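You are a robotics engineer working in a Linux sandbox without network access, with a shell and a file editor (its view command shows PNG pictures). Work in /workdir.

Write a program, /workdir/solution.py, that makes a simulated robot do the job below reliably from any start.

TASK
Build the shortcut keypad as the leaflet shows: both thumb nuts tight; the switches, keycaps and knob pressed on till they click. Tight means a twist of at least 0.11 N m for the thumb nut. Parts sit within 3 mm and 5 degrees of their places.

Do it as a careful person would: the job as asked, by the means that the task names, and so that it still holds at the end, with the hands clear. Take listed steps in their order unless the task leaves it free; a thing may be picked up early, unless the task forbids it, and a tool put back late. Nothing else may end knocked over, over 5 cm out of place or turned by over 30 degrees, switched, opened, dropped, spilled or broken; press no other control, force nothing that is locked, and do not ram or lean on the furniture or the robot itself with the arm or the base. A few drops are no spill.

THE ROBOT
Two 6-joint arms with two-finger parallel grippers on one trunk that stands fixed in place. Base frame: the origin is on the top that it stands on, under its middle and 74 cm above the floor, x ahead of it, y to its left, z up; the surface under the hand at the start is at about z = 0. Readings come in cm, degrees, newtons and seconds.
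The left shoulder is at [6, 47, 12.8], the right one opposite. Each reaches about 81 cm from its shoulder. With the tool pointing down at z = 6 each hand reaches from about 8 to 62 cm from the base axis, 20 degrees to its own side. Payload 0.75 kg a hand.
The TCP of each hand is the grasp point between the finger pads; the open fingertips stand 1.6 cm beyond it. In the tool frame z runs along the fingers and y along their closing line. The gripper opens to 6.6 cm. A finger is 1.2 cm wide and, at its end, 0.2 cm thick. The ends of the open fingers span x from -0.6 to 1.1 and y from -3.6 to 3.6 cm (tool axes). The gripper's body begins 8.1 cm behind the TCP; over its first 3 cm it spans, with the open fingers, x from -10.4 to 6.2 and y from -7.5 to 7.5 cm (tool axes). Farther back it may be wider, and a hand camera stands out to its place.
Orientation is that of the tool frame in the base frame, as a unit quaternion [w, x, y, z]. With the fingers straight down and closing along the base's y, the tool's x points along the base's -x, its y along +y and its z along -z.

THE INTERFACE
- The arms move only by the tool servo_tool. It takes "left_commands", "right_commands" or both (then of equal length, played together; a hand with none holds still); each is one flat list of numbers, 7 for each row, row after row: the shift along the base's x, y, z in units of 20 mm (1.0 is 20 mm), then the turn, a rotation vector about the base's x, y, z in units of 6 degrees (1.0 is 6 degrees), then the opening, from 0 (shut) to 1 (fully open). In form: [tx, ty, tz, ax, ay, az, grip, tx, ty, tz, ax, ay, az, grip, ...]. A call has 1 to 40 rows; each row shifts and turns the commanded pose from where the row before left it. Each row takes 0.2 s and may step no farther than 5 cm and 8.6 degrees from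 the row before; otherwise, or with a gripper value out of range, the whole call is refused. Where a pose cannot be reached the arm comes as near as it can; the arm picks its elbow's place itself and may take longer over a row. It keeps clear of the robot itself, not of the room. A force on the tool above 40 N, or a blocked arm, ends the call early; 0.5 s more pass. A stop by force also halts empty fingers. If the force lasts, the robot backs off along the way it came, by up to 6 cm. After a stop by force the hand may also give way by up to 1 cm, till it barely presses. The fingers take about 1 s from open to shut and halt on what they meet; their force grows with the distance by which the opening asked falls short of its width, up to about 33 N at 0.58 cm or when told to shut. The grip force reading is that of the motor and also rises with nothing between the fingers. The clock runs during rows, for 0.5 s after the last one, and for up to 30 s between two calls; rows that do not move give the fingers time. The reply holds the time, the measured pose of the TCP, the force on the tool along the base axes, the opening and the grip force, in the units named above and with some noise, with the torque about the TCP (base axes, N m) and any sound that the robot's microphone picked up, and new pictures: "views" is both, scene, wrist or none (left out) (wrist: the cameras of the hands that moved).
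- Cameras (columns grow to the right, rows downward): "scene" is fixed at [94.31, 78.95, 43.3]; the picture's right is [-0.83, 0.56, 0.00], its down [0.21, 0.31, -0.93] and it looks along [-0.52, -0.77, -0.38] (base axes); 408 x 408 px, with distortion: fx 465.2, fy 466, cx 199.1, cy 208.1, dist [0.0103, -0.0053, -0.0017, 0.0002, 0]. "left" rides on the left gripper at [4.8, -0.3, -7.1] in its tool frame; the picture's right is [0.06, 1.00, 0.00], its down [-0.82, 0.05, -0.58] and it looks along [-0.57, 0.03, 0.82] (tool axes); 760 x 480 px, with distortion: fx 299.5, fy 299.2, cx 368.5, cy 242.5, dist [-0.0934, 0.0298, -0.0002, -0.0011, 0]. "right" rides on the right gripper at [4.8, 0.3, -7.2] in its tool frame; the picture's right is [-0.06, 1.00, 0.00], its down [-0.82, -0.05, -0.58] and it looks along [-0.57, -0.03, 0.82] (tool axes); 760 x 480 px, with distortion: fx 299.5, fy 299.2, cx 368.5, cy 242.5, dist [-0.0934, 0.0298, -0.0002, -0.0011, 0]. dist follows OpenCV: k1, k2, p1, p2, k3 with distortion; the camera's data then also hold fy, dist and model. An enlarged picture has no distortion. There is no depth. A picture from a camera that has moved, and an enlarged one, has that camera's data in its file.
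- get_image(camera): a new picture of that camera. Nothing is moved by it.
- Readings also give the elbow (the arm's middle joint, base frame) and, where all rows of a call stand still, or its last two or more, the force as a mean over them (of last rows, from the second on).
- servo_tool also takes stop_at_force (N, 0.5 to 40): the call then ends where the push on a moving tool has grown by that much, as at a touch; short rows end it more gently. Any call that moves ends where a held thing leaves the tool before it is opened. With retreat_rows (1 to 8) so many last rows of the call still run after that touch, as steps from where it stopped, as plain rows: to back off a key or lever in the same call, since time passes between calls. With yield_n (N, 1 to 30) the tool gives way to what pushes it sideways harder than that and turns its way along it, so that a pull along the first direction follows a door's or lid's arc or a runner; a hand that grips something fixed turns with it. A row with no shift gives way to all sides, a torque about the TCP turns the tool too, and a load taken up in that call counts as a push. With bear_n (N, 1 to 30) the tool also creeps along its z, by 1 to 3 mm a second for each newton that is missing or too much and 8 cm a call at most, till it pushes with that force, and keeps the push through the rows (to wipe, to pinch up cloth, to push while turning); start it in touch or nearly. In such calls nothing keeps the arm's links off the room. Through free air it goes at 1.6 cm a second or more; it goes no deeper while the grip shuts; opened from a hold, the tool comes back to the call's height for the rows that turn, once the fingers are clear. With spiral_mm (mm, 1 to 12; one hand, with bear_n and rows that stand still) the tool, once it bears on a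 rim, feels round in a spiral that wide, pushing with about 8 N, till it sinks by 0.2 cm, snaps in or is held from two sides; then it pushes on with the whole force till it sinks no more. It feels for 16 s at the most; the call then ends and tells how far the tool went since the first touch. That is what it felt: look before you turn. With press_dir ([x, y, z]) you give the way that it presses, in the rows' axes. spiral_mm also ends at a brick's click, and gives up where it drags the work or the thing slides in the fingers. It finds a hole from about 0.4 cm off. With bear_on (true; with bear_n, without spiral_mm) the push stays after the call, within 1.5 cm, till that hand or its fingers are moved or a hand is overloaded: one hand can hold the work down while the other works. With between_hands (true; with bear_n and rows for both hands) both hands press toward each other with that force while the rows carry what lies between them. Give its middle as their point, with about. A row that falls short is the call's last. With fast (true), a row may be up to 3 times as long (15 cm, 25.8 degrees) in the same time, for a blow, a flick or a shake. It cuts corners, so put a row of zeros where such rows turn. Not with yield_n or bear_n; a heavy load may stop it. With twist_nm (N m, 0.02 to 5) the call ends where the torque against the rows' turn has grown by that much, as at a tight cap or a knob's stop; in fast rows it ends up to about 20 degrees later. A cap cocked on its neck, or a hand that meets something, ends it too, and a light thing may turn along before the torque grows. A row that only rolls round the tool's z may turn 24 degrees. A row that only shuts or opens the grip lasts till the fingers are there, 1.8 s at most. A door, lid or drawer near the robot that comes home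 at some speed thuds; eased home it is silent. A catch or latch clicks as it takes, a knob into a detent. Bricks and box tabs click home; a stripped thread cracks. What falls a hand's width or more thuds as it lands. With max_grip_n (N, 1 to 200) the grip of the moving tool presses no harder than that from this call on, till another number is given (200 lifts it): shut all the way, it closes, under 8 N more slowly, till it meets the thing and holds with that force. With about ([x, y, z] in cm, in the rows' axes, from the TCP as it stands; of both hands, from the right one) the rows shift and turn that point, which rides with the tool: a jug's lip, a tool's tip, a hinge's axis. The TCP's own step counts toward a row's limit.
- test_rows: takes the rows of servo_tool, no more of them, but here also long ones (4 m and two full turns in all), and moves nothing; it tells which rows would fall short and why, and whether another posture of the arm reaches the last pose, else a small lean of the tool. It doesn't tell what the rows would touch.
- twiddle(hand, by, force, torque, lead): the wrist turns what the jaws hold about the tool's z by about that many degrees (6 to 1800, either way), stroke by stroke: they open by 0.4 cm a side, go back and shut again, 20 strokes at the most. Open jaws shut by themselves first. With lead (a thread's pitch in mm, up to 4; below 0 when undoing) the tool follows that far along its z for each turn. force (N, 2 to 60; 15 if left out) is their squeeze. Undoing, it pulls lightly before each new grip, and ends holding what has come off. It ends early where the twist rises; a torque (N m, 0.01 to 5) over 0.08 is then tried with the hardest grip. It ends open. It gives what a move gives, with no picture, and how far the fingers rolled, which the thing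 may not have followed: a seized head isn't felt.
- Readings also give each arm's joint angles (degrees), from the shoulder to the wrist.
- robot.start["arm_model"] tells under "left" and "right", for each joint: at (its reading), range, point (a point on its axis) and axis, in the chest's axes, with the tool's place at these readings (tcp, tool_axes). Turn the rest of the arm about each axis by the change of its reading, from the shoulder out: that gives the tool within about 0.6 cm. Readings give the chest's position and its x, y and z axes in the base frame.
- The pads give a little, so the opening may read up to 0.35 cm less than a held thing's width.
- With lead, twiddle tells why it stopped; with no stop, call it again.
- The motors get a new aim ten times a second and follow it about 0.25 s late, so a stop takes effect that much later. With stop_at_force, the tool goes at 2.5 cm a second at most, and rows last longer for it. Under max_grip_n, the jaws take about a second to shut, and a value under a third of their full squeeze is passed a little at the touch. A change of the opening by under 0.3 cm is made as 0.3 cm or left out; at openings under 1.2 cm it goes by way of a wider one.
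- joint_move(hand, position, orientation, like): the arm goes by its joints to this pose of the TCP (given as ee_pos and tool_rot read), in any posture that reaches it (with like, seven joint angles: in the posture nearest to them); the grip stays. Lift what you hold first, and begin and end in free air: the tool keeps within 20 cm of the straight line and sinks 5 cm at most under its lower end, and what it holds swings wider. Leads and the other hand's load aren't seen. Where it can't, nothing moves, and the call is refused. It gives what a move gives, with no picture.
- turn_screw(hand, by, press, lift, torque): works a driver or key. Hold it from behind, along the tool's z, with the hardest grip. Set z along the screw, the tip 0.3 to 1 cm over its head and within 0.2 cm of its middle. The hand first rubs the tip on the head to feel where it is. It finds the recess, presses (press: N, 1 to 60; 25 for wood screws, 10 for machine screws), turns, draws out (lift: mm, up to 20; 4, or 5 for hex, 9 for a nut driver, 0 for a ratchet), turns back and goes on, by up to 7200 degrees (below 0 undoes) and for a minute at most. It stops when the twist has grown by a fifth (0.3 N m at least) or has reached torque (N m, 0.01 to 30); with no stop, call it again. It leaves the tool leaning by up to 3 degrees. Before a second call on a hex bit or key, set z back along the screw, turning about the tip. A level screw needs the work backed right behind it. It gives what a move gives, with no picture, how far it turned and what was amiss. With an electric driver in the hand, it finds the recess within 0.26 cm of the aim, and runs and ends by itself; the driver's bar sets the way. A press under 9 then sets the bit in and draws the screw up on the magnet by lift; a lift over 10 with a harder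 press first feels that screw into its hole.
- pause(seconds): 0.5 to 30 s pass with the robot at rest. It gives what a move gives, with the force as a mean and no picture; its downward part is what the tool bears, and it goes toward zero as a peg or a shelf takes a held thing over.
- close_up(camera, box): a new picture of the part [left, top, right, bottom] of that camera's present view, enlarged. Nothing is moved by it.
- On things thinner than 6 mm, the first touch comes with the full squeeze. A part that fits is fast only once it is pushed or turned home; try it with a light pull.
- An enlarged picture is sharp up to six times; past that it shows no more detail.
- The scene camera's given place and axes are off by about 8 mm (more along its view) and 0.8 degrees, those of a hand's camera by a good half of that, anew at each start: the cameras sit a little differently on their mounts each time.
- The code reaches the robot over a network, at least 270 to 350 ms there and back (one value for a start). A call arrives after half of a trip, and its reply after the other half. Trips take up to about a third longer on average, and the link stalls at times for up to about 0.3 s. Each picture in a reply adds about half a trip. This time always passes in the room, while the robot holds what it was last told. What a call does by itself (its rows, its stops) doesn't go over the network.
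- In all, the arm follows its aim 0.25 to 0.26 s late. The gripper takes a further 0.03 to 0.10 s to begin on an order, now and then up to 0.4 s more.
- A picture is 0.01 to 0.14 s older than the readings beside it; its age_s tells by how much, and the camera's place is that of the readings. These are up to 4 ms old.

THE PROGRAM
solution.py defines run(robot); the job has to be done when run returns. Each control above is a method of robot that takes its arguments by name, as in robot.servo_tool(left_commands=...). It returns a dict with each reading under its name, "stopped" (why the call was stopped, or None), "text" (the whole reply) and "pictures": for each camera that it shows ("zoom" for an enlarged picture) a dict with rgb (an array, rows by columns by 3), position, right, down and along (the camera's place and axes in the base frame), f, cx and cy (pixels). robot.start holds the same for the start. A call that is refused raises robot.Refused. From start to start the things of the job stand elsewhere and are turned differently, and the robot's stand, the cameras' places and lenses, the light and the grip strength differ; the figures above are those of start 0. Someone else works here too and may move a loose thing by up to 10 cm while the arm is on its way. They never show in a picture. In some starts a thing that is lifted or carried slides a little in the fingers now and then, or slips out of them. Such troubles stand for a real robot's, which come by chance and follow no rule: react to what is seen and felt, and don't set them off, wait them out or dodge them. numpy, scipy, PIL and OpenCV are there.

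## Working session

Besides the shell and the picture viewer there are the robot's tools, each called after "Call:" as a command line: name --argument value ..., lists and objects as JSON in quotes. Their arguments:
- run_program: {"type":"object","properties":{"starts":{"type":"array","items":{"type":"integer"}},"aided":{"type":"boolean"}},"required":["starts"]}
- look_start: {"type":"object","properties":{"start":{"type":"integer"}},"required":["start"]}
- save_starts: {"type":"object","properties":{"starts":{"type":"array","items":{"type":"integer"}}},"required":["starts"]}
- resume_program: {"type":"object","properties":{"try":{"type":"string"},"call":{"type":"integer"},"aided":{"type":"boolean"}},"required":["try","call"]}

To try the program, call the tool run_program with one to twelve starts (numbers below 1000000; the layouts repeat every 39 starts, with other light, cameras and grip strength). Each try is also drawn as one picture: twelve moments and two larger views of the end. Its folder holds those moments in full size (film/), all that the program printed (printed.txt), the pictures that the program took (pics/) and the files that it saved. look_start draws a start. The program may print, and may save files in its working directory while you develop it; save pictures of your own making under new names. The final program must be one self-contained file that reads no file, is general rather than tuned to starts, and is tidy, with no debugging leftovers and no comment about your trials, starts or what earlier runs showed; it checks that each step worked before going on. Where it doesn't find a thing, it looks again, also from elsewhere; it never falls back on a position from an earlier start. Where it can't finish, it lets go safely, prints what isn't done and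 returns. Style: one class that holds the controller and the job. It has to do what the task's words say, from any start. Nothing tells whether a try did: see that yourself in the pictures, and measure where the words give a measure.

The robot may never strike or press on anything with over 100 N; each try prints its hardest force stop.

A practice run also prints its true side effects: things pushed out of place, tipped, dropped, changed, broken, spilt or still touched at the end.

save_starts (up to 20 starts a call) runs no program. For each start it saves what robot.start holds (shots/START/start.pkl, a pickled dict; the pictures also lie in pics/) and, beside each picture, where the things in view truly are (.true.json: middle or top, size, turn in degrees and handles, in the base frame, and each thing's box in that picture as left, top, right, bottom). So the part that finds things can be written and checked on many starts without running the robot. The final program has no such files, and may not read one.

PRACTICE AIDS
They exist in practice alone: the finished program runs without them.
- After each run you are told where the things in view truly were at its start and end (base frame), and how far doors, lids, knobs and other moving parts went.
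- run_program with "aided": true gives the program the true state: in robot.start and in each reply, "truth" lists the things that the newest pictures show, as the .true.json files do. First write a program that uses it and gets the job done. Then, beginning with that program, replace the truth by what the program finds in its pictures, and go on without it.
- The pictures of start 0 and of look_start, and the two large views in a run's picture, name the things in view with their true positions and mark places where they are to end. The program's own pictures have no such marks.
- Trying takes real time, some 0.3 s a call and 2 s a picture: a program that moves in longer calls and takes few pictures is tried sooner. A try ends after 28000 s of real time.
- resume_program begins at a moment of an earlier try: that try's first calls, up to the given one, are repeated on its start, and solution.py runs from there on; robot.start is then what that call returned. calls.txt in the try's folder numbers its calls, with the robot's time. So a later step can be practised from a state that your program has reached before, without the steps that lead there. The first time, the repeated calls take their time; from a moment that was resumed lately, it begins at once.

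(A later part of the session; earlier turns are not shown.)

```bash
cd /workdir; cat > dev/tr.sh <<'E'
#!/bin/bash
# tr.sh run from to [grep -v pattern]
awk -v a=$2 -v b=$3 '{ if ($1+0==$1) n=$1; if (n>=a && n<=b) print }' /workdir/runs/$1/trace.txt | sed 's/from \[[^]]*\] //; s/-0\.00/0/g; s/ 0\.00/ 0/g; s/\.00\b//g; s/\b0\./\./g; s/  */ /g' | grep -v "${4:-zzz}" | cut -c1-${W:-200}
E
chmod +x dev/tr.sh; dev/tr.sh 026_start0 14 200
```

```text
 14 43.7 . fit case [48.70 7.06 .27 .47 -.07 63.93] share .93 n 294 true [48.9, 7.2, 1.6] 65.0 0 d [-.20 -.14]
 14 43.7 . fit case [53.93 17.65 .28 .01 -.19 63.79] share .30 n 174 true [48.9, 7.2, 1.6] 65.0 0 d [5.03 10.45]
 14 43.7 . fit case [43.95 -2.68 .16 -.29 .07 63.62] share .43 n 105 true [48.9, 7.2, 1.6] 65.0 0 d [-4.95 -9.88]
 14 43.7 . fit case [42.64 -9.19 0 -.18 -.23 74.30] share .27 n 48 true [48.9, 7.2, 1.6] 65.0 0 d [-6.26 -16.39]
 14 43.7 . fit case [56.04 22.59 .24 -.51 .54 65.45] share .21 n 114 true [48.9, 7.2, 1.6] 65.0 0 d [7.14 15.39]
 14 43.7 . fit case [48.70 7.06 .27 .46 -.08 63.92] share .94 n 295 true [48.9, 7.2, 1.6] 65.0 0 d [-.20 -.14]
 14 43.7 . level [48.68 6.93 0 0 0 63.92] twist [-3.33 1.23 3.41] lift .07
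 14 43.7 find_large left case .. [49 9 0 0 0 66] -70 -> [48.68 6.93 0 0 0 63.92]
== state 14 before weight 0 t 43.7
 14 43.7 bring_case 0
 14 43.7 shift_case left [3.31 0 2.12 0 18 0] (20, 4, 4) .30
 15 53.8 > mv l [50.13 9.90 10.12 -16.17 7.91 63.92] err [.03 .11 -.31 .15 .05 .19] F [6.5, -4.6, -.3] sp .5
 16 53.8 . fit case [48.72 6.81 -.21 -.42 -.25 64.52] share 1 n 321 true [48.9, 7.2, 1.6] 65.0 0 d [-.18 -.39]
 16 53.8 . level [48.67 6.89 0 0 0 64.52] twist [-3.15 1.70 3.42] lift .29
 17 57.0 > mv l [50.10 9.87 6.12 -16.25 7.74 64.52] err [-.29 .25 -.93 .50 .70 -.14] F [-5.2, 3.5, -3.5] sp 1.6
 18 57.0 . fit case [48.57 6.95 -.07 .03 .17 64.04] share 1 n 365 true [48.9, 7.2, 1.6] 65.0 0 d [-.33 -.25]
 18 57.0 . level [48.58 6.94 0 0 0 64.04] twist [-3.07 1.54 3.42] lift .37
 19 59.8 > st l [50.03 9.92 4.32 -16.18 7.88 64.04] True (.0 .1 -1.1 .0) F [10.6, -7.4, 1.8] sp 1.9
 22 66.2 > st l [50.03 9.92 2.12 -16.18 7.88 64.04] True (1.4 -1.0 4.1 .0) (-1.0 .2 -3.0 -.0) (.8 .3 1.6 -.2) F [4.6, -3.8, .3] sp 2.3
 23 67.9 clasp case 5.34 F [3.4, -1.5, -.2]
 25 72.6 > st l [50.11 9.95 6.28 -16.50 7.86 63.83] True (-.2 1.3 -6.3 -.3) (1.1 -.0 -.5 -.0) F [7.9, -5.0, -1.1] sp 1.6
 26 74.7 > mv l [49.60 10.20 6.28 -17.16 6.27 69.25] err [-.09 .08 -.24 .08 .03 -.02] F [7.9, -4.9, -1.1] sp 2.7 load z 3.76
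 27 77.4 > mv l [45.31 10.34 6.28 -18.26 -.78 91.75] err [.10 0 .33 -.03 -.34 .04] F [6.4, -6.3, -.7] sp 6.3 load z 4.33
 28 79.9 > mv l [42.31 10.24 6.28 -18.26 -.78 91.75] err [.01 .06 .18 -.21 -.24 .36] F [3.0, -3.0, -1.3] sp 7.8 load z 4.19
 29 82.4 > mv l [39.85 7.11 6.28 -18.20 1.61 84.25] err [-.06 .03 .11 .01 .22 -.11] F [-1.3, 2.3, -3.2] sp 5.9 load z 4.11
 30 84.9 > st l [39.85 7.11 2.48 -18.20 1.61 84.25] True (.4 -.2 -.3 -.1) F [1.8, -2.2, -2.4] sp 4.3
 31 86.9 > mv l [39.85 7.11 2.18 -18.20 1.61 84.25] err [.02 -.04 .22 -.01 -.29 -.19] F [-1.1, 1.0, 9.1] sp 4.2 load z .12
 31 86.9 release left 6
 33 91.1 > mv l [39.84 7.08 8.22 -18.43 1.59 84.34] err [.01 -.12 .15 -.34 -.03 -.23] F [6.2, -6.8, 1.2] sp 6.7
 34 91.1 . fit case [39.65 3.79 .17 .33 -.23 84.49] share 1 n 339 true [39.9, 4.0, 1.6] 86.0 0 d [-.25 -.21]
 34 91.1 . level [39.62 3.74 0 0 0 84.49] twist [-3.46 1.45 3.41] lift .18
 34 91.1 lay_in weight
 34 91.1 find_part right weight
 35 97.4 > mv l [42.33 36 16.60 0 0 0] err [.04 .01 .51 -.35 -.48 .11] F [-1.4, .6, -1.8] sp 14.5
 36 102.2 > mv r [49.30 -17 16.39 20 0 -90] err [.04 .10 -.32 -.39 .18 -.11] F [2.2, 1.6, 1.4] sp 5.3
 37 102.2 . fit tray [49.72 -18.92 .14 .48 -.76 102.88] share .97 n 170 true [49.6, -19.4, .7] 103.0 0 d [.12 .48]
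 37 102.2 . level [49.51 -19.05 0 0 0 102.88] twist [5.63 -1.54 2.64] lift .68
 37 102.2 . fit weight [56.32 -17.49 .43 .01 -.01 103.01] share .71 n 35 true [56.2, -17.9, .9] 103.0 0 d [.12 .41]
 37 102.2 . fit weight [55.44 -13.68 .44 0 -.01 102.93] share .32 n 19 true [56.2, -17.9, .9] 103.0 0 d [-.76 4.22]
 37 102.2 . fit weight [57.18 -20.89 .44 .05 .01 105.62] share .37 n 14 true [56.2, -17.9, .9] 103.0 0 d [.98 -2.99]
 37 102.2 . fit weight [33.60 -4.04 .51 .32 -.01 91.77] share .47 n 23 true [56.2, -17.9, .9] 103.0 0 d [-22.60 13.86]
 37 102.2 . fit weight [36.94 -1.61 .44 .03 -.05 43.39] share .11 n 3 true [56.2, -17.9, .9] 103.0 0 d [-19.26 16.29]
 37 102.2 . fit weight [54.86 -10.09 .43 0 -.02 98.56] share .19 n 13 true [56.2, -17.9, .9] 103.0 0 d [-1.34 7.81]
 37 102.2 . fit weight [60.38 -12.43 .46 0 0 102.94] share .43 n 30 true [56.2, -17.9, .9] 103.0 0 d [4.18 5.47]
 37 102.2 spot_part view weight [49.51 -19.05 .45] 22 -> [56.32 -17.49 .45 0 0 103.01]
 37 102.2 choose_grasp right weight [56.32 -17.49 .45 0 0 103.01] ([43.60 3.35 5.50 0 0 84.49],[35.64 4.12 5.50 0 0 84.49]) -> [-.98 0 1.76 0 -25 180]
 37 102.2 pick right weight [56.32 -17.49 .45 0 0 103.01] [-.98 0 1.76 0 -25 180]
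 38 107.5 > mv r [56.54 -18.44 7.21 24.36 5.63 -76.99] err [0 -.04 -.06 .21 -.18 -.27] F [7.0, 2.4, 1.0] sp 1.7
 39 107.5 . fit tray [49.17 -19.09 -.10 -.03 .29 103.56] share .81 n 72 true [49.6, -19.4, .7] 103.0 0 d [-.43 .31]
 39 107.5 . level [49.21 -19.08 0 0 0 103.56] twist [5.51 -1.81 2.65] lift .82
 39 107.5 . fit weight [55.87 -17.49 .29 0 .02 103.51] share .92 n 94 true [56.2, -17.9, .9] 103.0 0 d [-.33 .41]
 40 110.8 > mv r [56.10 -18.44 4.21 24.31 5.84 -76.49] err [-.13 -.11 -.48 -.26 .13 -.34] F [3.2, 1.6, -.3] sp 2.6
 41 110.8 . fit weight [55.73 -17.51 .20 -.07 .08 104.15] share .90 n 122 true [56.2, -17.9, .9] 103.0 0 d [-.47 .39]
 41 110.8 > st r [55.97 -18.46 3.61 24.24 6.11 -75.85] True F [3.2, 1.6, -.3] sp 2.7
 45 119.9 > st r [55.97 -18.46 2.21 24.24 6.11 -75.85] True (-.8 -1.0 -1.2 -.3) (-1.0 -1.2 -1.9 -.1) (-1.4 -.5 -.9 -.1) (-.6 -.3 1.0 .0) F [3.5, 1.0, 1.0] sp 2.9
 46 121.5 clasp weight 1.51 F [-5.6, -1.6, -.7]
 47 124.3 > mv r [55.97 -18.46 6.71 24.24 6.11 -75.85] err [-.21 -.13 -1.61 -.91 1.29 .03] F [11.5, 4.1, -3.6] sp 2.1 load z 3.22
 48 124.3 . held weight True share .90 n 119 moved [.01 0 -.23 -.03 -.18 -.01] at [55.47 -17.66 2.99 -.69 1.39 104.21] true [55.9, -18.0, 3.8] 103.0 1 d [-.43 .34]
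 49 129.5 > mv r [43.50 2.37 7.60 24.65 -2.44 -95.54] err [.01 .11 .19 .03 .05 .37] F [1.2, .4, -2.9] sp 2.8 load z 5.69
 50 129.5 . held weight True share .85 n 112 moved [.01 0 -.02 .06 -.24 -.08] at [43.60 3.48 5.68 .27 .08 84.78] true [44.0, 2.7, 5.9] 84.0 2 d [-.40 .78]
 50 129.5 . fit case [39.50 4.84 .41 1.37 -.09 86.54] share .89 n 177 true [39.9, 4.0, 1.6] 86.0 0 d [-.40 .84]
 50 129.5 . level [39.49 4.66 0 0 0 86.54] twist [4.78 -.65 2.61] lift .46
 51 132.9 > mv r [35.44 3.92 7.63 24.48 -1.56 -93.39] err [-.04 .12 .49 .20 -.15 -.04] F [4.4, 8.3, -.1] sp 4.4 load z 6
 52 132.9 . held weight True share .92 n 120 moved [-.02 -.01 .02 .09 -.37 .08] at [35.48 5.02 6.02 .57 -.08 86.58] true [36.0, 4.3, 6.3] 85.0 1 d [-.52 .72]
 52 132.9 . fit case [39.40 4.97 .18 .34 -.05 87.32] share .87 n 135 true [39.9, 4.0, 1.6] 86.0 0 d [-.50 .97]
 52 132.9 . level [39.39 4.93 0 0 0 87.32] twist [4.66 -.33 2.60] lift .29
 53 136.1 > mv r [39.37 3.84 7.61 24.12 -1.50 -93.06] err [-.09 -.01 .27 -.12 .30 .11] F [-5.8, -9.1, -3.9] sp 3.9 load z 5.77
 54 138.6 > st r [39.37 3.84 4.21 24.12 -1.50 -93.06] True (-1.0 -1.5 -2.5 .1) F [1.4, -.2, -2.7] sp 4.6
 55 138.6 . held weight True share .96 n 127 moved [-.04 .01 .03 .12 .15 0] at [39.32 4.59 1.88 -.51 .34 87.03] true [39.9, 3.9, 2.5] 85.0 2 d [-.58 .69]
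 55 138.6 . fit case [39.30 4.75 -.09 .11 .32 87.54] share 1 n 231 true [39.9, 4.0, 1.6] 86.0 0 d [-.60 .75]
 55 138.6 . level [39.32 4.74 0 0 0 87.54] twist [4.33 -.41 2.60] lift .38
 58 145.5 > st r [39.27 3.81 3.38 24.28 -1.36 -92.43] True (-.5 -.7 -.4 -.2) (.0 -.2 -1.8 -.0) (.0 .2 .3 -.1) F [1.2, 1.5, -1.8] sp 4.8
 58 145.5 release right 5
 60 149.4 > mv r [39.31 3.87 8.42 24.09 -1.72 -92.55] err [.05 .10 .36 .51 -.20 .10] F [-.1, -.7, -1.5] sp 3.7
 61 149.4 . fit case [39.46 4.69 -.02 -.02 .05 86.78] share 1 n 318 true [39.9, 4.0, 1.6] 86.0 0 d [-.44 .69]
 61 149.4 . level [39.47 4.69 0 0 0 86.78] twist [4.29 -.45 2.60] lift .39
 61 149.4 . fit weight [39.45 4.67 .34 -1.08 .07 86.84] share 1 n 93 true [39.9, 4.0, 1.0] 86.0 0 d [-.45 .67]
 61 149.4 is_seated right weight [0 0 0 0 0 0] .47 -> True
== state 61 before board 1 t 149.4
 61 149.4 bring_case 0
 61 149.4 shift_case left [3.31 0 2.12 0 18 0] (2, 4, 4) .30
 62 158.2 > mv r [42.33 -36 16.60 0 0 0] err [.21 .05 .76 .48 -.89 -.07] F [4.1, 1.4, 3.7] sp 14.5
 63 162.6 > mv l [39.65 7.99 10.12 -17.97 1.01 86.78] err [-.13 .14 -.13 .28 .16 -.15] F [-2.0, 2.5, -1.1] sp 8.2
 64 162.6 . fit case+weight [39.64 3.74 .01 .02 -.03 84.60] share .99 n 343 true [39.9, 4.0, 1.6] 86.0 0 d [-.26 -.26]
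 64 162.6 . level [39.63 3.74 0 0 0 84.60] twist [-3.50 1.45 3.41] lift .17
 65 166.5 > mv l [39.94 7.03 6.12 -17.92 1.69 84.60] err [-.06 .03 -.21 .12 -.02 .25] F [.7, -1.0, -1.2] sp 5.7
 66 166.5 . fit case+weight [39.59 3.72 .01 .01 .04 84.34] share .94 n 420 true [39.9, 4.0, 1.6] 86.0 0 d [-.31 -.28]
 66 166.5 . level [39.59 3.72 0 0 0 84.34] twist [-3.47 1.42 3.41] lift .16
 67 169.4 > st l [39.92 7.02 4.32 -17.91 1.78 84.34] True (-.3 -.7 -.6 -.1) F [-3.0, 2.0, -1.4] sp 4.9
 68 171.6 > st l [39.92 7.02 2.12 -17.91 1.78 84.34] True (-.2 .3 -.1 .2) F [-4.5, 5.1, .1] sp 3.9
 69 173.1 clasp case 5.34 F [.3, .8, .3]
 71 177.7 > st l [39.94 6.98 6.11 -17.90 1.65 84.76] True (-.4 .6 -8.3 -.1) (.5 -.0 -1.8 .2) F [6.8, -6.9, -2.2] sp 5.6
 72 180.0 > mv l [39.81 7.02 6.11 -17.91 1.61 84.87] err [-.10 -.02 .07 -.05 -.19 .18] F [-2.5, 3.4, -4.1] sp 5.7 load z 4.07
 73 182.5 > st l [39.81 7.02 2.31 -17.91 1.61 84.87] True (-1.0 1.3 -1.2 -.3) F [-4.4, 4.0, -4.6] sp 4.1
 74 184.7 > mv l [39.81 7.02 2.01 -17.91 1.61 84.87] err [-.04 .04 .09 .11 .12 .12] F [-2.8, 4.4, 4.8] sp 4.0 load z -.02
 74 184.7 release left 6
 76 189.0 > mv l [39.81 6.95 8.03 -18.12 1.51 85.18] err [.19 -.26 .60 -.75 -.58 -.04] F [4.2, -3.6, 1.5] sp 6.4
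 77 189.0 . fit case+weight [39.55 3.70 .01 -.05 .17 84.77] share .99 n 389 true [39.8, 4.0, 1.6] 86.0 0 d [-.25 -.30]
 77 189.0 . level [39.58 3.71 0 0 0 84.77] twist [-3.31 1.34 3.41] lift .16
 77 189.0 lay_in board
 77 189.0 find_part right board
 78 195.3 > mv l [42.33 36 16.60 0 0 0] err [-.09 -.09 .49 -.45 -.86 .12] F [.0, .1, -.5] sp 14.5
 79 200.1 > mv r [49.51 -16.91 16.39 20 0 -90] err [.04 .01 -.28 -.18 .13 .05] F [.9, .9, -1.2] sp 5.1
 80 200.1 . fit tray [49.40 -19.54 -.26 -1.57 .09 102.91] share .99 n 125 true [49.6, -19.4, .7] 103.0 0 d [-.20 -.14]
 80 200.1 . level [49.42 -19.09 0 0 0 102.91] twist [5.51 -1.44 2.64] lift .72
 80 200.1 . fit board [50.24 -18.91 1.31 .12 0 102.86] share 1 n 146 true [50.3, -19.2, 2.0] 103.0 0 d [-.06 .29]
 80 200.1 . fit board [49.17 -14.20 1.35 .03 .01 102.87] share .48 n 79 true [50.3, -19.2, 2.0] 103.0 0 d [-1.13 5]
 80 200.1 . fit board [47.13 -5.53 1.34 -.04 -.01 103.32] share .28 n 37 true [50.3, -19.2, 2.0] 103.0 0 d [-3.17 13.67]
 80 200.1 . fit board [51.03 -22.36 1.33 .01 0 102.87] share .38 n 51 true [50.3, -19.2, 2.0] 103.0 0 d [.73 -3.16]
 80 200.1 . fit board [47.95 -8.87 1.35 .04 .02 102.86] share .38 n 53 true [50.3, -19.2, 2.0] 103.0 0 d [-2.35 10.33]
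 80 200.1 . fit board [49.42 -2.17 1.30 .03 0 82.60] share .16 n 16 true [50.3, -19.2, 2.0] 103.0 0 d [-.88 17.03]
 80 200.1 . fit board [51.84 -25.92 1.32 .01 0 102.86] share .33 n 40 true [50.3, -19.2, 2.0] 103.0 0 d [1.54 -6.72]
 80 200.1 spot_part view board [49.42 -19.09 1.32] 22 -> [50.24 -18.91 1.32 0 0 102.86]
 80 200.1 choose_grasp right board [50.24 -18.91 1.32 0 0 102.86] ([43.56 3.34 5.50 0 0 84.77],[35.60 4.07 5.50 0 0 84.77]) -> [-.98 0 .81 0 -25 180]
 80 200.1 pick right board [50.24 -18.91 1.32 0 0 102.86] [-.98 0 .81 0 -25 180]
 81 207.1 > mv r [50.46 -19.86 7.13 24.37 5.57 -77.14] err [-.10 .01 -.01 -.29 .33 .22] F [-4.0, -.7, -1.7] sp 7.7
 82 207.1 . fit board [49.76 -19.01 1.06 -.39 .05 104.65] share 1 n 219 true [50.3, -19.2, 2.0] 103.0 0 d [-.54 .19]
 82 207.1 . level [49.76 -18.97 1.32 0 0 104.65] twist [5.82 -1.69 2.64] lift .97
 82 207.1 . fit board [49.76 -18.97 1.32 -.07 .12 104.65] share 1 n 219 true [50.3, -19.2, 2.0] 103.0 0 d [-.54 .23]
 83 210.3 > mv r [50.01 -19.91 4.13 24.19 6.32 -75.35] err [-.18 -.06 .04 .17 .08 -.11] F [.4, .5, .0] sp 8.5
 84 210.3 . fit board [49.71 -18.94 1.35 .09 .14 105.17] share .99 n 199 true [50.3, -19.2, 2.0] 103.0 0 d [-.59 .26]
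 84 210.3 . level [49.71 -18.94 1.32 0 0 105.17] twist [5.67 -1.76 2.65] lift .94
 84 210.3 . fit board [49.71 -18.94 1.32 -.04 .31 105.17] share 1 n 200 true [50.3, -19.2, 2.0] 103.0 0 d [-.59 .26]
 85 213.1 > st r [49.97 -19.88 3.53 24.13 6.54 -74.83] True (-.4 -.3 1.4 -.2) F [-8.2, -2.9, -.8] sp 8.6
 86 215.5 > st r [49.97 -19.88 2.13 24.13 6.54 -74.83] True (-.6 -.5 -.1 -.0) F [.7, .0, .8] sp 8.8
 87 217.5 clasp board 4.23 F [5.7, 2.2, 2.3]
 88 219.9 > mv r [49.97 -19.88 6.63 24.13 6.54 -74.83] err [-.03 -.03 -.34 -.30 .38 .02] F [-4.9, -2.7, -2.4] sp 8.0 load z 5.47
 89 219.9 . held board True share .97 n 180 moved [.02 -.03 0 .29 -.22 .27] at [49.70 -18.94 5.48 -.35 .83 105.51] true [50.2, -19.2, 6.2] 103.0 1 d [-.50 .26]
 90 225.6 > mv r [43.43 2.35 6.31 24.78 -2.83 -95.46] err [-.08 .02 -.25 -.05 .17 .17] F [-6.8, -7.7, -2.3] sp 3.2 load z 5.25
 91 225.6 . held board True share .98 n 181 moved [.02 .01 .03 .01 -.05 .01] at [43.47 3.38 5.28 0 .17 84.95] true [43.9, 2.6, 5.5] 84.0 2 d [-.43 .78]
 91 225.6 . fit case+weight [39.29 4.85 .54 1.17 .10 87.50] share .84 n 174 true [39.8, 4.0, 1.6] 86.0 0 d [-.51 .85]
 91 225.6 . level [39.30 4.74 0 0 0 87.50] twist [4.91 -.87 2.62] lift .46
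 92 230.4 > mv r [35.23 3.90 6.28 24.84 -1.66 -92.74] err [-.03 .13 -.01 .13 -.32 .25] F [4.4, 8.0, .0] sp 3.1 load z 5.50
 93 230.4 . held board True share .88 n 164 moved [-.02 -.02 -.01 .14 -.09 -.10] at [35.30 5.02 5.49 .23 -.18 87.65] true [35.8, 4.3, 6.0] 86.0 1 d [-.50 .72]
 93 230.4 . fit case+weight [39.28 5 .08 .35 .18 87.82] share .81 n 132 true [39.8, 4.0, 1.6] 86.0 0 d [-.52 1]
 93 230.4 . level [39.30 4.97 0 0 0 87.82] twist [4.58 -.66 2.61] lift .37
 94 233.5 > mv r [39.21 3.86 6.29 24.75 -1.67 -92.45] err [-.05 -.13 .05 -.15 .04 .04] F [1.4, 1.6, -.6] sp 4.5 load z 5.54
 95 235.7 > st r [39.21 3.86 5.19 24.75 -1.67 -92.45] True (.6 -.2 .3 -.1) F [3.7, 3.7, .0] sp 4.7
 96 235.7 . held board True share .95 n 174 moved [-.02 .02 -.02 -.18 .06 .12] at [39.34 4.81 4.40 -.15 -.17 87.65] true [39.9, 4.1, 5.2] 86.0 1 d [-.56 .71]
 96 235.7 lower_on right [0 0 0 0 0 0] 8.60
 101 246.9 > st r [39.23 3.88 4.41 24.81 -1.57 -92.61] True (-.5 .1 1.5 -.2) (.5 .9 1.4 -.1) (-.9 1.4 -.7 .2) (.4 -.0 -.8 -.2) (.0 -.3 -.7 -.2) F [5.8, 8.1, .9] sp 4.8
 102 248.9 > mv r [39.23 3.88 3.36 24.81 -1.57 -92.61] err [.07 .01 .62 .59 .14 -.29] F [-.6, -2.5, 11.9] sp 5.0 load z 3.18
 103 251.1 > mv r [39.23 3.88 4.91 24.81 -1.57 -92.61] err [-.01 -.06 -.15 -.31 .14 .07] F [-1.8, -2.9, -1.9] sp 4.7 load z 3.94
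 104 251.1 . held board True share .93 n 172 moved [.01 0 0 .04 .07 -.02] at [39.28 4.79 3.94 -.38 .19 87.71] true [39.9, 4.1, 4.7] 86.0 1 d [-.62 .69]
 108 260.0 > st r [39.23 3.87 4.40 24.89 -1.60 -92.58] True (-1.1 -.6 -2.7 .1) (.7 .5 -.5 -.1) (-.3 .9 .1 -.1) (-.2 .3 -.9 -.1) F [.9, 1.3, -1.9] sp 4.8
 109 262.1 > mv r [39.23 3.87 3.35 24.89 -1.60 -92.58] err [.09 .19 .63 .36 -.20 -.07] F [.5, 1.4, 9.0] sp 5.0 load z 3.19
 110 264.2 > mv r [39.23 3.87 4.90 24.89 -1.60 -92.58] err [.01 -.02 -.11 .03 .13 -.06] F [-4.1, -6.8, -2.3] sp 4.7 load z 3.99
 111 264.2 . held board True share .96 n 176 moved [-.01 0 .01 0 -.09 -.08] at [39.31 4.82 4 .12 .12 87.52] true [39.9, 4.1, 4.9] 86.0 0 d [-.59 .72]
 116 275.3 > st r [39.17 4 4.40 24.80 -1.56 -92.50] True (.7 .3 .6 -.2) (.7 .2 -.1 -.1) (-1.0 -.3 -1.9 -.2) (-.7 -.3 -.2 .1) (.7 .2 .2 -.0) F [-3.4, -5.0, -3.3] sp 4.7
 117 277.6 > mv r [39.17 4 3.35 24.80 -1.56 -92.50] err [.14 .31 .62 .87 -.44 -.22] F [5.0, 6.1, 11.2] sp 4.9 load z 3.18
 118 279.7 > mv r [39.17 4 4.90 24.80 -1.56 -92.50] err [.16 -.15 .06 -.03 -.20 -.22] F [-2.7, -4.2, -1.6] sp 4.6 load z 4.16
 119 279.7 . held board True share .92 n 170 moved [0 0 -.01 -.04 .36 -.11] at [39.41 4.82 4.15 -.39 -.22 87.33] true [39.9, 4.1, 4.9] 86.0 1 d [-.49 .72]
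 120 282.4 > st r [39.29 3.76 4.40 25.16 -1.48 -92.40] True (.3 .1 -.3 -.1) F [1.2, 3.0, -2.3] sp 4.9
 121 284.6 > mv r [39.29 3.76 3.35 25.16 -1.48 -92.40] err [.06 .16 .60 .50 -.04 -.05] F [-.8, -1.0, 8.4] sp 5.1 load z 3.16
 122 286.7 > mv r [39.29 3.76 4.90 25.16 -1.48 -92.40] err [.01 0 .13 .19 -.05 -.05] F [-3.7, -5.1, -2.3] sp 4.8 load z 4.23
 123 286.7 . held board True share .93 n 172 moved [0 0 0 .03 .04 -.03] at [39.37 4.74 4.23 .15 -.01 87.59] true [40.0, 4.0, 5.0] 86.0 1 d [-.63 .74]
 133 308.2 > st r [39.10 3.88 4.40 25.20 -1.50 -92.36] False (.1 -.2 -2.3 .2) (.0 -.7 -2.4 -.1) (.5 -.0 1.5 -.1) (-.7 .3 .8 .2) (-.2 .3 1.4 -.0) (.1 .6 .4 .3) (.9 1.5 .6 .1) (-.7 -.3 -1.2 .1) (.4 .7 2
 134 310.5 > mv r [39.10 3.88 3.35 25.20 -1.50 -92.36] err [.08 .01 .55 .46 .08 .27] F [1.7, -.2, 14.7] sp 5.1 load z 3.10
 135 312.6 > mv r [39.10 3.88 4.90 25.20 -1.50 -92.36] err [.04 .01 -.03 -.11 -.14 .15] F [4.3, 7.3, -.1] sp 4.9 load z 4.07
 136 312.6 . held board True share .94 n 173 moved [.01 .01 .01 -.02 .03 -.01] at [39.20 4.87 4.07 -.15 -.16 87.80] true [39.8, 4.1, 4.9] 86.0 1 d [-.60 .77]
 144 330.0 > st r [39.36 3.86 4.39 25.23 -1.48 -92.36] True (-.2 1.7 .4 .3) (1.0 .2 -2.2 -.2) (.6 .2 .2 -.0) (-.0 -.5 1.5 .1) (-.2 .8 -.3 .2) (-.9 -.6 -2.3 -.1) (-.8 -.4 -1.2 -.0) (-.1 .4 .7 .1) F [-2
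 145 332.2 > mv r [39.36 3.86 3.34 25.23 -1.48 -92.36] err [.14 .32 .57 .94 -.18 -.14] F [5.3, 7.2, 10.8] sp 5.0 load z 3.14
 146 334.3 > mv r [39.36 3.86 4.89 25.23 -1.48 -92.36] err [.01 -.06 .06 .20 .01 .09] F [-.4, -.1, -2.2] sp 4.7 load z 4.17
 147 334.3 . held board True share .93 n 173 moved [0 -.01 .01 .11 .51 -.12] at [39.44 4.78 4.18 -.30 .13 87.64] true [40.0, 4.1, 5.0] 86.0 1 d [-.56 .68]
 152 345.5 > st r [39.16 3.76 4.37 25.74 -1.55 -92.22] True (.6 1.4 1.0 -.1) (1.1 .8 1.3 -.1) (.7 -.1 -1.0 -.2) (.6 -.1 -.9 -.1) (.5 -.1 -.6 .0) F [4.9, 6.6, -.3] sp 5.2
 153 347.6 > mv r [39.16 3.76 3.32 25.74 -1.55 -92.22] err [-.10 0 .14 .03 -.07 .16] F [1.9, 2.8, 2.8] sp 5.4 load z 2.70
 154 349.9 > mv r [39.16 3.76 2.32 25.74 -1.55 -92.22] err [-.15 -.02 .11 .01 .07 .29] F [-1.0, -.2, 3.9] sp 5.5 load z 1.66
 154 349.9 release right 5
 156 354.0 > mv r [39.04 3.70 7.27 25.60 -1.42 -92.20] err [-.06 -.02 .02 -.02 .14 .12] F [-3.5, -3.4, -2.0] sp 4.7
 157 354.0 . fit case [39.27 4.78 -.04 .17 .21 87.29] share .98 n 332 true [39.8, 4.0, 1.6] 86.0 0 d [-.53 .78]
 157 354.0 . level [39.29 4.76 0 0 0 87.29] twist [4.32 -.62 2.61] lift .41
 157 354.0 . fit board [39.29 4.71 1.69 .37 .25 87.10] share .95 n 205 true [39.8, 4.0, 2.3] 86.0 0 d [-.51 .71]
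 157 354.0 is_seated right board [0 0 0 0 0 0] 1.60 -> True
== state 157 before plate 2 t 354.0
 157 354.0 bring_case 0
 157 354.0 shift_case left [3.31 0 2.12 0 18 0] (2, 4, 4) .30
 158 362.6 > mv r [42.33 -36 16.60 0 0 0] err [.16 .12 .69 .55 -.92 -.18] F [2.2, -.6, 1.3] sp 14.5
 159 367.1 > mv l [39.45 8.06 10.12 -17.98 .85 87.29] err [-.07 -.03 -.27 .33 .28 .10] F [.9, -.2, -1.7] sp 8.4
 160 367.1 . fit case+board [39.57 3.72 .02 .11 .09 84.65] share .98 n 402 true [39.8, 4.0, 1.6] 86.0 0 d [-.23 -.28]
 160 367.1 . level [39.59 3.70 0 0 0 84.65] twist [-3.32 1.20 3.41] lift .12
 161 370.9 > mv l [39.90 7 6.12 -17.92 1.68 84.65] err [-.15 .03 -.01 .13 -.11 .01] F [1.4, -2.2, -1.6] sp 5.7
 162 370.9 . fit case+board [39.52 3.69 -.03 -.03 .05 84.45] share .99 n 459 true [39.8, 4.0, 1.6] 86.0 0 d [-.28 -.31]
 162 370.9 . level [39.53 3.70 0 0 0 84.45] twist [-3.27 1.19 3.41] lift .16
 163 373.9 > st l [39.85 6.99 4.32 -17.92 1.74 84.45] True (-1.1 1.5 -.5 .1) F [2.2, -2.9, .2] sp 4.9
 164 376.2 > st l [39.85 6.99 2.12 -17.92 1.74 84.45] True (.2 -.4 -.4 -.1) F [1.3, -1.0, -.4] sp 4.0
 165 378.1 clasp case 5.34 F [1.7, -2.6, .4]
 167 382.6 > st l [39.85 6.94 6.09 -18.01 1.83 84.22] True (-2.2 2.8 -10.6 -.5) (1.0 .6 -1.7 -.1) F [-1.8, 2.8, -5.0] sp 5.6
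 168 384.7 > mv l [39.79 7.01 6.09 -18.01 1.83 84.21] err [.03 .01 .01 -.08 -.08 .02] F [.1, -.5, -3.8] sp 5.7 load z 4.01
 169 387.2 > st l [39.79 7.01 2.29 -18.01 1.83 84.21] True (-.8 .2 -1.9 -.3) F [1.6, -1.5, -3.4] sp 4.1
 170 389.3 > mv l [39.79 7.01 1.99 -18.01 1.83 84.21] err [-.03 0 .10 -.09 -.10 -.14] F [1.4, -.3, 9.4] sp 3.9 load z 0
 170 389.3 release left 6
 172 393.5 > mv l [39.74 7.03 7.92 -17.84 1.79 84.47] err [.13 -.06 .60 -.42 -.70 .21] F [3.2, -2.0, .6] sp 6.4
 173 393.5 . fit case+board [39.53 3.79 .03 .09 -.01 84.22] share .97 n 436 true [39.8, 4.1, 1.6] 85.0 0 d [-.27 -.31]
 173 393.5 . level [39.53 3.78 0 0 0 84.22] twist [-3.33 1.12 3.40] lift .12
 173 393.5 lay_in plate
 173 393.5 find_part right plate
 174 400.1 > mv l [42.33 36 16.60 0 0 0] err [.04 .08 .67 -.54 -.96 .23] F [-4.8, 2.5, -1.6] sp 14.5
 175 404.8 > mv r [49.42 -16.95 16.39 20 0 -90] err [.05 -.06 -.26 -.40 .45 .23] F [-4.9, -2.7, -3.2] sp 5.2
 176 404.8 . fit tray [49.41 -19.52 -.30 -1.50 .08 102.91] share .97 n 157 true [49.6, -19.4, .7] 103.0 0 d [-.19 -.12]
 176 404.8 . level [49.43 -19.09 0 0 0 102.91] twist [5.48 -1.57 2.64] lift .77
 176 404.8 . fit plate [43.25 -20.50 1.21 -.30 .67 102.91] share .98 n 187 true [43.3, -20.8, 1.5] 103.0 0 d [-.05 .30]
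 176 404.8 . fit plate [44.35 -25.13 1.33 .03 .29 102.79] share .48 n 82 true [43.3, -20.8, 1.5] 103.0 0 d [1.05 -4.33]
 176 404.8 . fit plate [42.18 -15.57 1.38 -.26 -.01 102.99] share .47 n 93 true [43.3, -20.8, 1.5] 103.0 0 d [-1.12 5.23]
 176 404.8 . fit plate [38.83 -3.86 1.18 -.09 -.02 106.80] share .26 n 38 true [43.3, -20.8, 1.5] 103.0 0 d [-4.47 16.94]
 176 404.8 . fit plate [40.79 -9.63 1.33 -.01 .17 103.01] share .37 n 61 true [43.3, -20.8, 1.5] 103.0 0 d [-2.51 11.17]
 176 404.8 . fit plate [44.43 -4.43 1.24 .04 .02 68.41] share .15 n 22 true [43.3, -20.8, 1.5] 103.0 0 d [1.13 16.37]
 176 404.8 . fit plate [46.16 -34.27 1.26 .14 .06 101.04] share .19 n 32 true [43.3, -20.8, 1.5] 103.0 0 d [2.86 -13.47]
 176 404.8 spot_part view plate [49.43 -19.09 1.20] 22 -> [43.24 -20.50 1.20 0 0 102.91]
 176 404.8 choose_grasp right plate [43.24 -20.50 1.20 0 0 102.91] ([43.51 3.37 5.50 0 0 84.22],[35.55 4.18 5.50 0 0 84.22]) -> [-.98 0 .91 0 -25 180]
 176 404.8 pick right plate [43.24 -20.50 1.20 0 0 102.91] [-.98 0 .91 0 -25 180]
 177 411.8 > mv r [43.46 -21.45 7.11 24.37 5.59 -77.09] err [-.10 -.11 -.11 -.04 .14 0] F [-2.8, -.7, -2.2] sp 14.5
 178 411.8 . fit plate [42.66 -20.69 1.11 -.11 .52 105.58] share .99 n 295 true [43.3, -20.8, 1.5] 103.0 0 d [-.64 .11]
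 178 411.8 . level [42.71 -20.68 1.20 0 0 105.58] twist [5.27 -2.05 2.67] lift .86
 178 411.8 . fit plate [42.71 -20.68 1.20 -.05 .16 105.58] share .99 n 295 true [43.3, -20.8, 1.5] 103.0 0 d [-.59 .12]
 179 414.8 > mv r [42.98 -21.62 4.11 24.08 6.72 -74.42] err [-.10 -.03 .12 -.01 .11 .24] F [-5.8, -3.0, -1.3] sp 15.4
 180 414.8 . fit plate [42.62 -20.66 1.18 -.02 .14 106.21] share 1 n 313 true [43.3, -20.8, 1.5] 103.0 0 d [-.68 .14]
 180 414.8 . level [42.63 -20.66 1.20 0 0 106.21] twist [5.20 -2.18 2.67] lift .88
 180 414.8 . fit plate [42.63 -20.66 1.20 -.04 .12 106.21] share 1 n 313 true [43.3, -20.8, 1.5] 103.0 0 d [-.67 .14]
 181 417.6 > st r [42.90 -21.59 3.51 24.01 6.98 -73.79] True (-.2 -.3 1.1 -.0) F [-6.8, -2.5, -1.7] sp 15.5
 183 421.9 > st r [42.90 -21.59 2.11 24.01 6.98 -73.79] True (1.2 .5 .0 -.1) (.2 .5 -.6 -.1) F [4.6, 1.8, .4] sp 15.8
 184 423.8 clasp plate 5.31 F [1.4, 1.2, -.4]
 185 426.3 > mv r [42.90 -21.59 6.61 24.01 6.98 -73.79] err [-.09 -.07 -.08 -.17 .06 -.19] F [-1.7, -.3, -2.9] sp 14.8 load z 5.67
 186 426.3 . held plate True share .91 n 263 moved [.06 0 .04 -.13 -.08 -.21] at [42.53 -20.71 5.71 0 .02 105.78] true [43.1, -20.8, 6.0] 103.0 0 d [-.57 .09]
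 187 432.1 > mv r [43.42 2.39 6.32 24.74 -2.32 -95.55] err [.06 -.05 -.26 -.25 .21 .05] F [-2.8, -2.8, -1.6] sp 3.1 load z 5.23
 188 432.1 . held plate True share .94 n 274 moved [-.02 0 .01 .23 -.11 -.02] at [43.57 3.31 5.24 -.12 .43 84.25] true [44.0, 2.6, 5.1] 83.0 2 d [-.43 .71]
 188 432.1 . fit case+board [39.29 4.82 .36 1.29 .12 86.58] share .97 n 159 true [39.8, 4.1, 1.6] 85.0 0 d [-.51 .72]
 188 432.1 . level [39.30 4.69 0 0 0 86.58] twist [4.35 -1.20 2.65] lift .58
 189 436.9 > mv r [35.26 3.96 6.32 24.69 -1.50 -93.13] err [-.05 -.13 -.72 -.46 .45 .03] F [-2.3, -2.6, -4.0] sp 3.2 load z 4.78
 190 436.9 . held plate True share .77 n 222 moved [0 0 .01 -.39 .01 0] at [35.26 4.80 4.78 -.49 .06 86.61] true [35.8, 4.1, 4.8] 85.0 1 d [-.54 .70]
 190 436.9 . fit case+board [39.34 4.85 .03 .34 -.03 87.11] share .92 n 135 true [39.8, 4.1, 1.6] 85.0 0 d [-.46 .75]
 190 436.9 . level [39.34 4.82 0 0 0 87.11] twist [4.22 -.89 2.64] lift .56
 191 440.1 > mv r [39.27 3.78 6.31 24.73 -1.03 -92.95] err [.03 .08 .70 .60 -.25 .10] F [-5.0, -6.9, -.6] sp 4.3 load z 6.21
 192 442.3 > st r [39.27 3.78 5.21 24.73 -1.03 -92.95] True (.3 -.0 1.3 .2) F [-6.0, -8.0, -2.1] sp 4.6
 193 442.3 . held plate True share .89 n 256 moved [0 0 0 -.08 0 .01] at [39.35 4.75 4.53 .10 -.36 87.04] true [39.9, 4.0, 4.7] 85.0 0 d [-.55 .75]
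 193 442.3 lower_on right [0 0 0 0 0 0] 8.60
 199 455.6 > st r [39.28 3.78 4.41 24.74 -.95 -92.98] True (.0 .7 1.2 .1) (1.3 .9 1.7 -.3) (.2 .8 .8 .3) (.6 .6 1.0 -.0) (.5 .4 1.2 .0) (-.3 .5 -.7 .1) F [-1.9, -1.3, -1.3] sp 4.7
 200 457.7 > mv r [39.28 3.78 3.36 24.74 -.95 -92.98] err [-.04 .07 .43 .33 -.04 -.06] F [-.8, .6, 4.5] sp 4.9 load z 2.98
```

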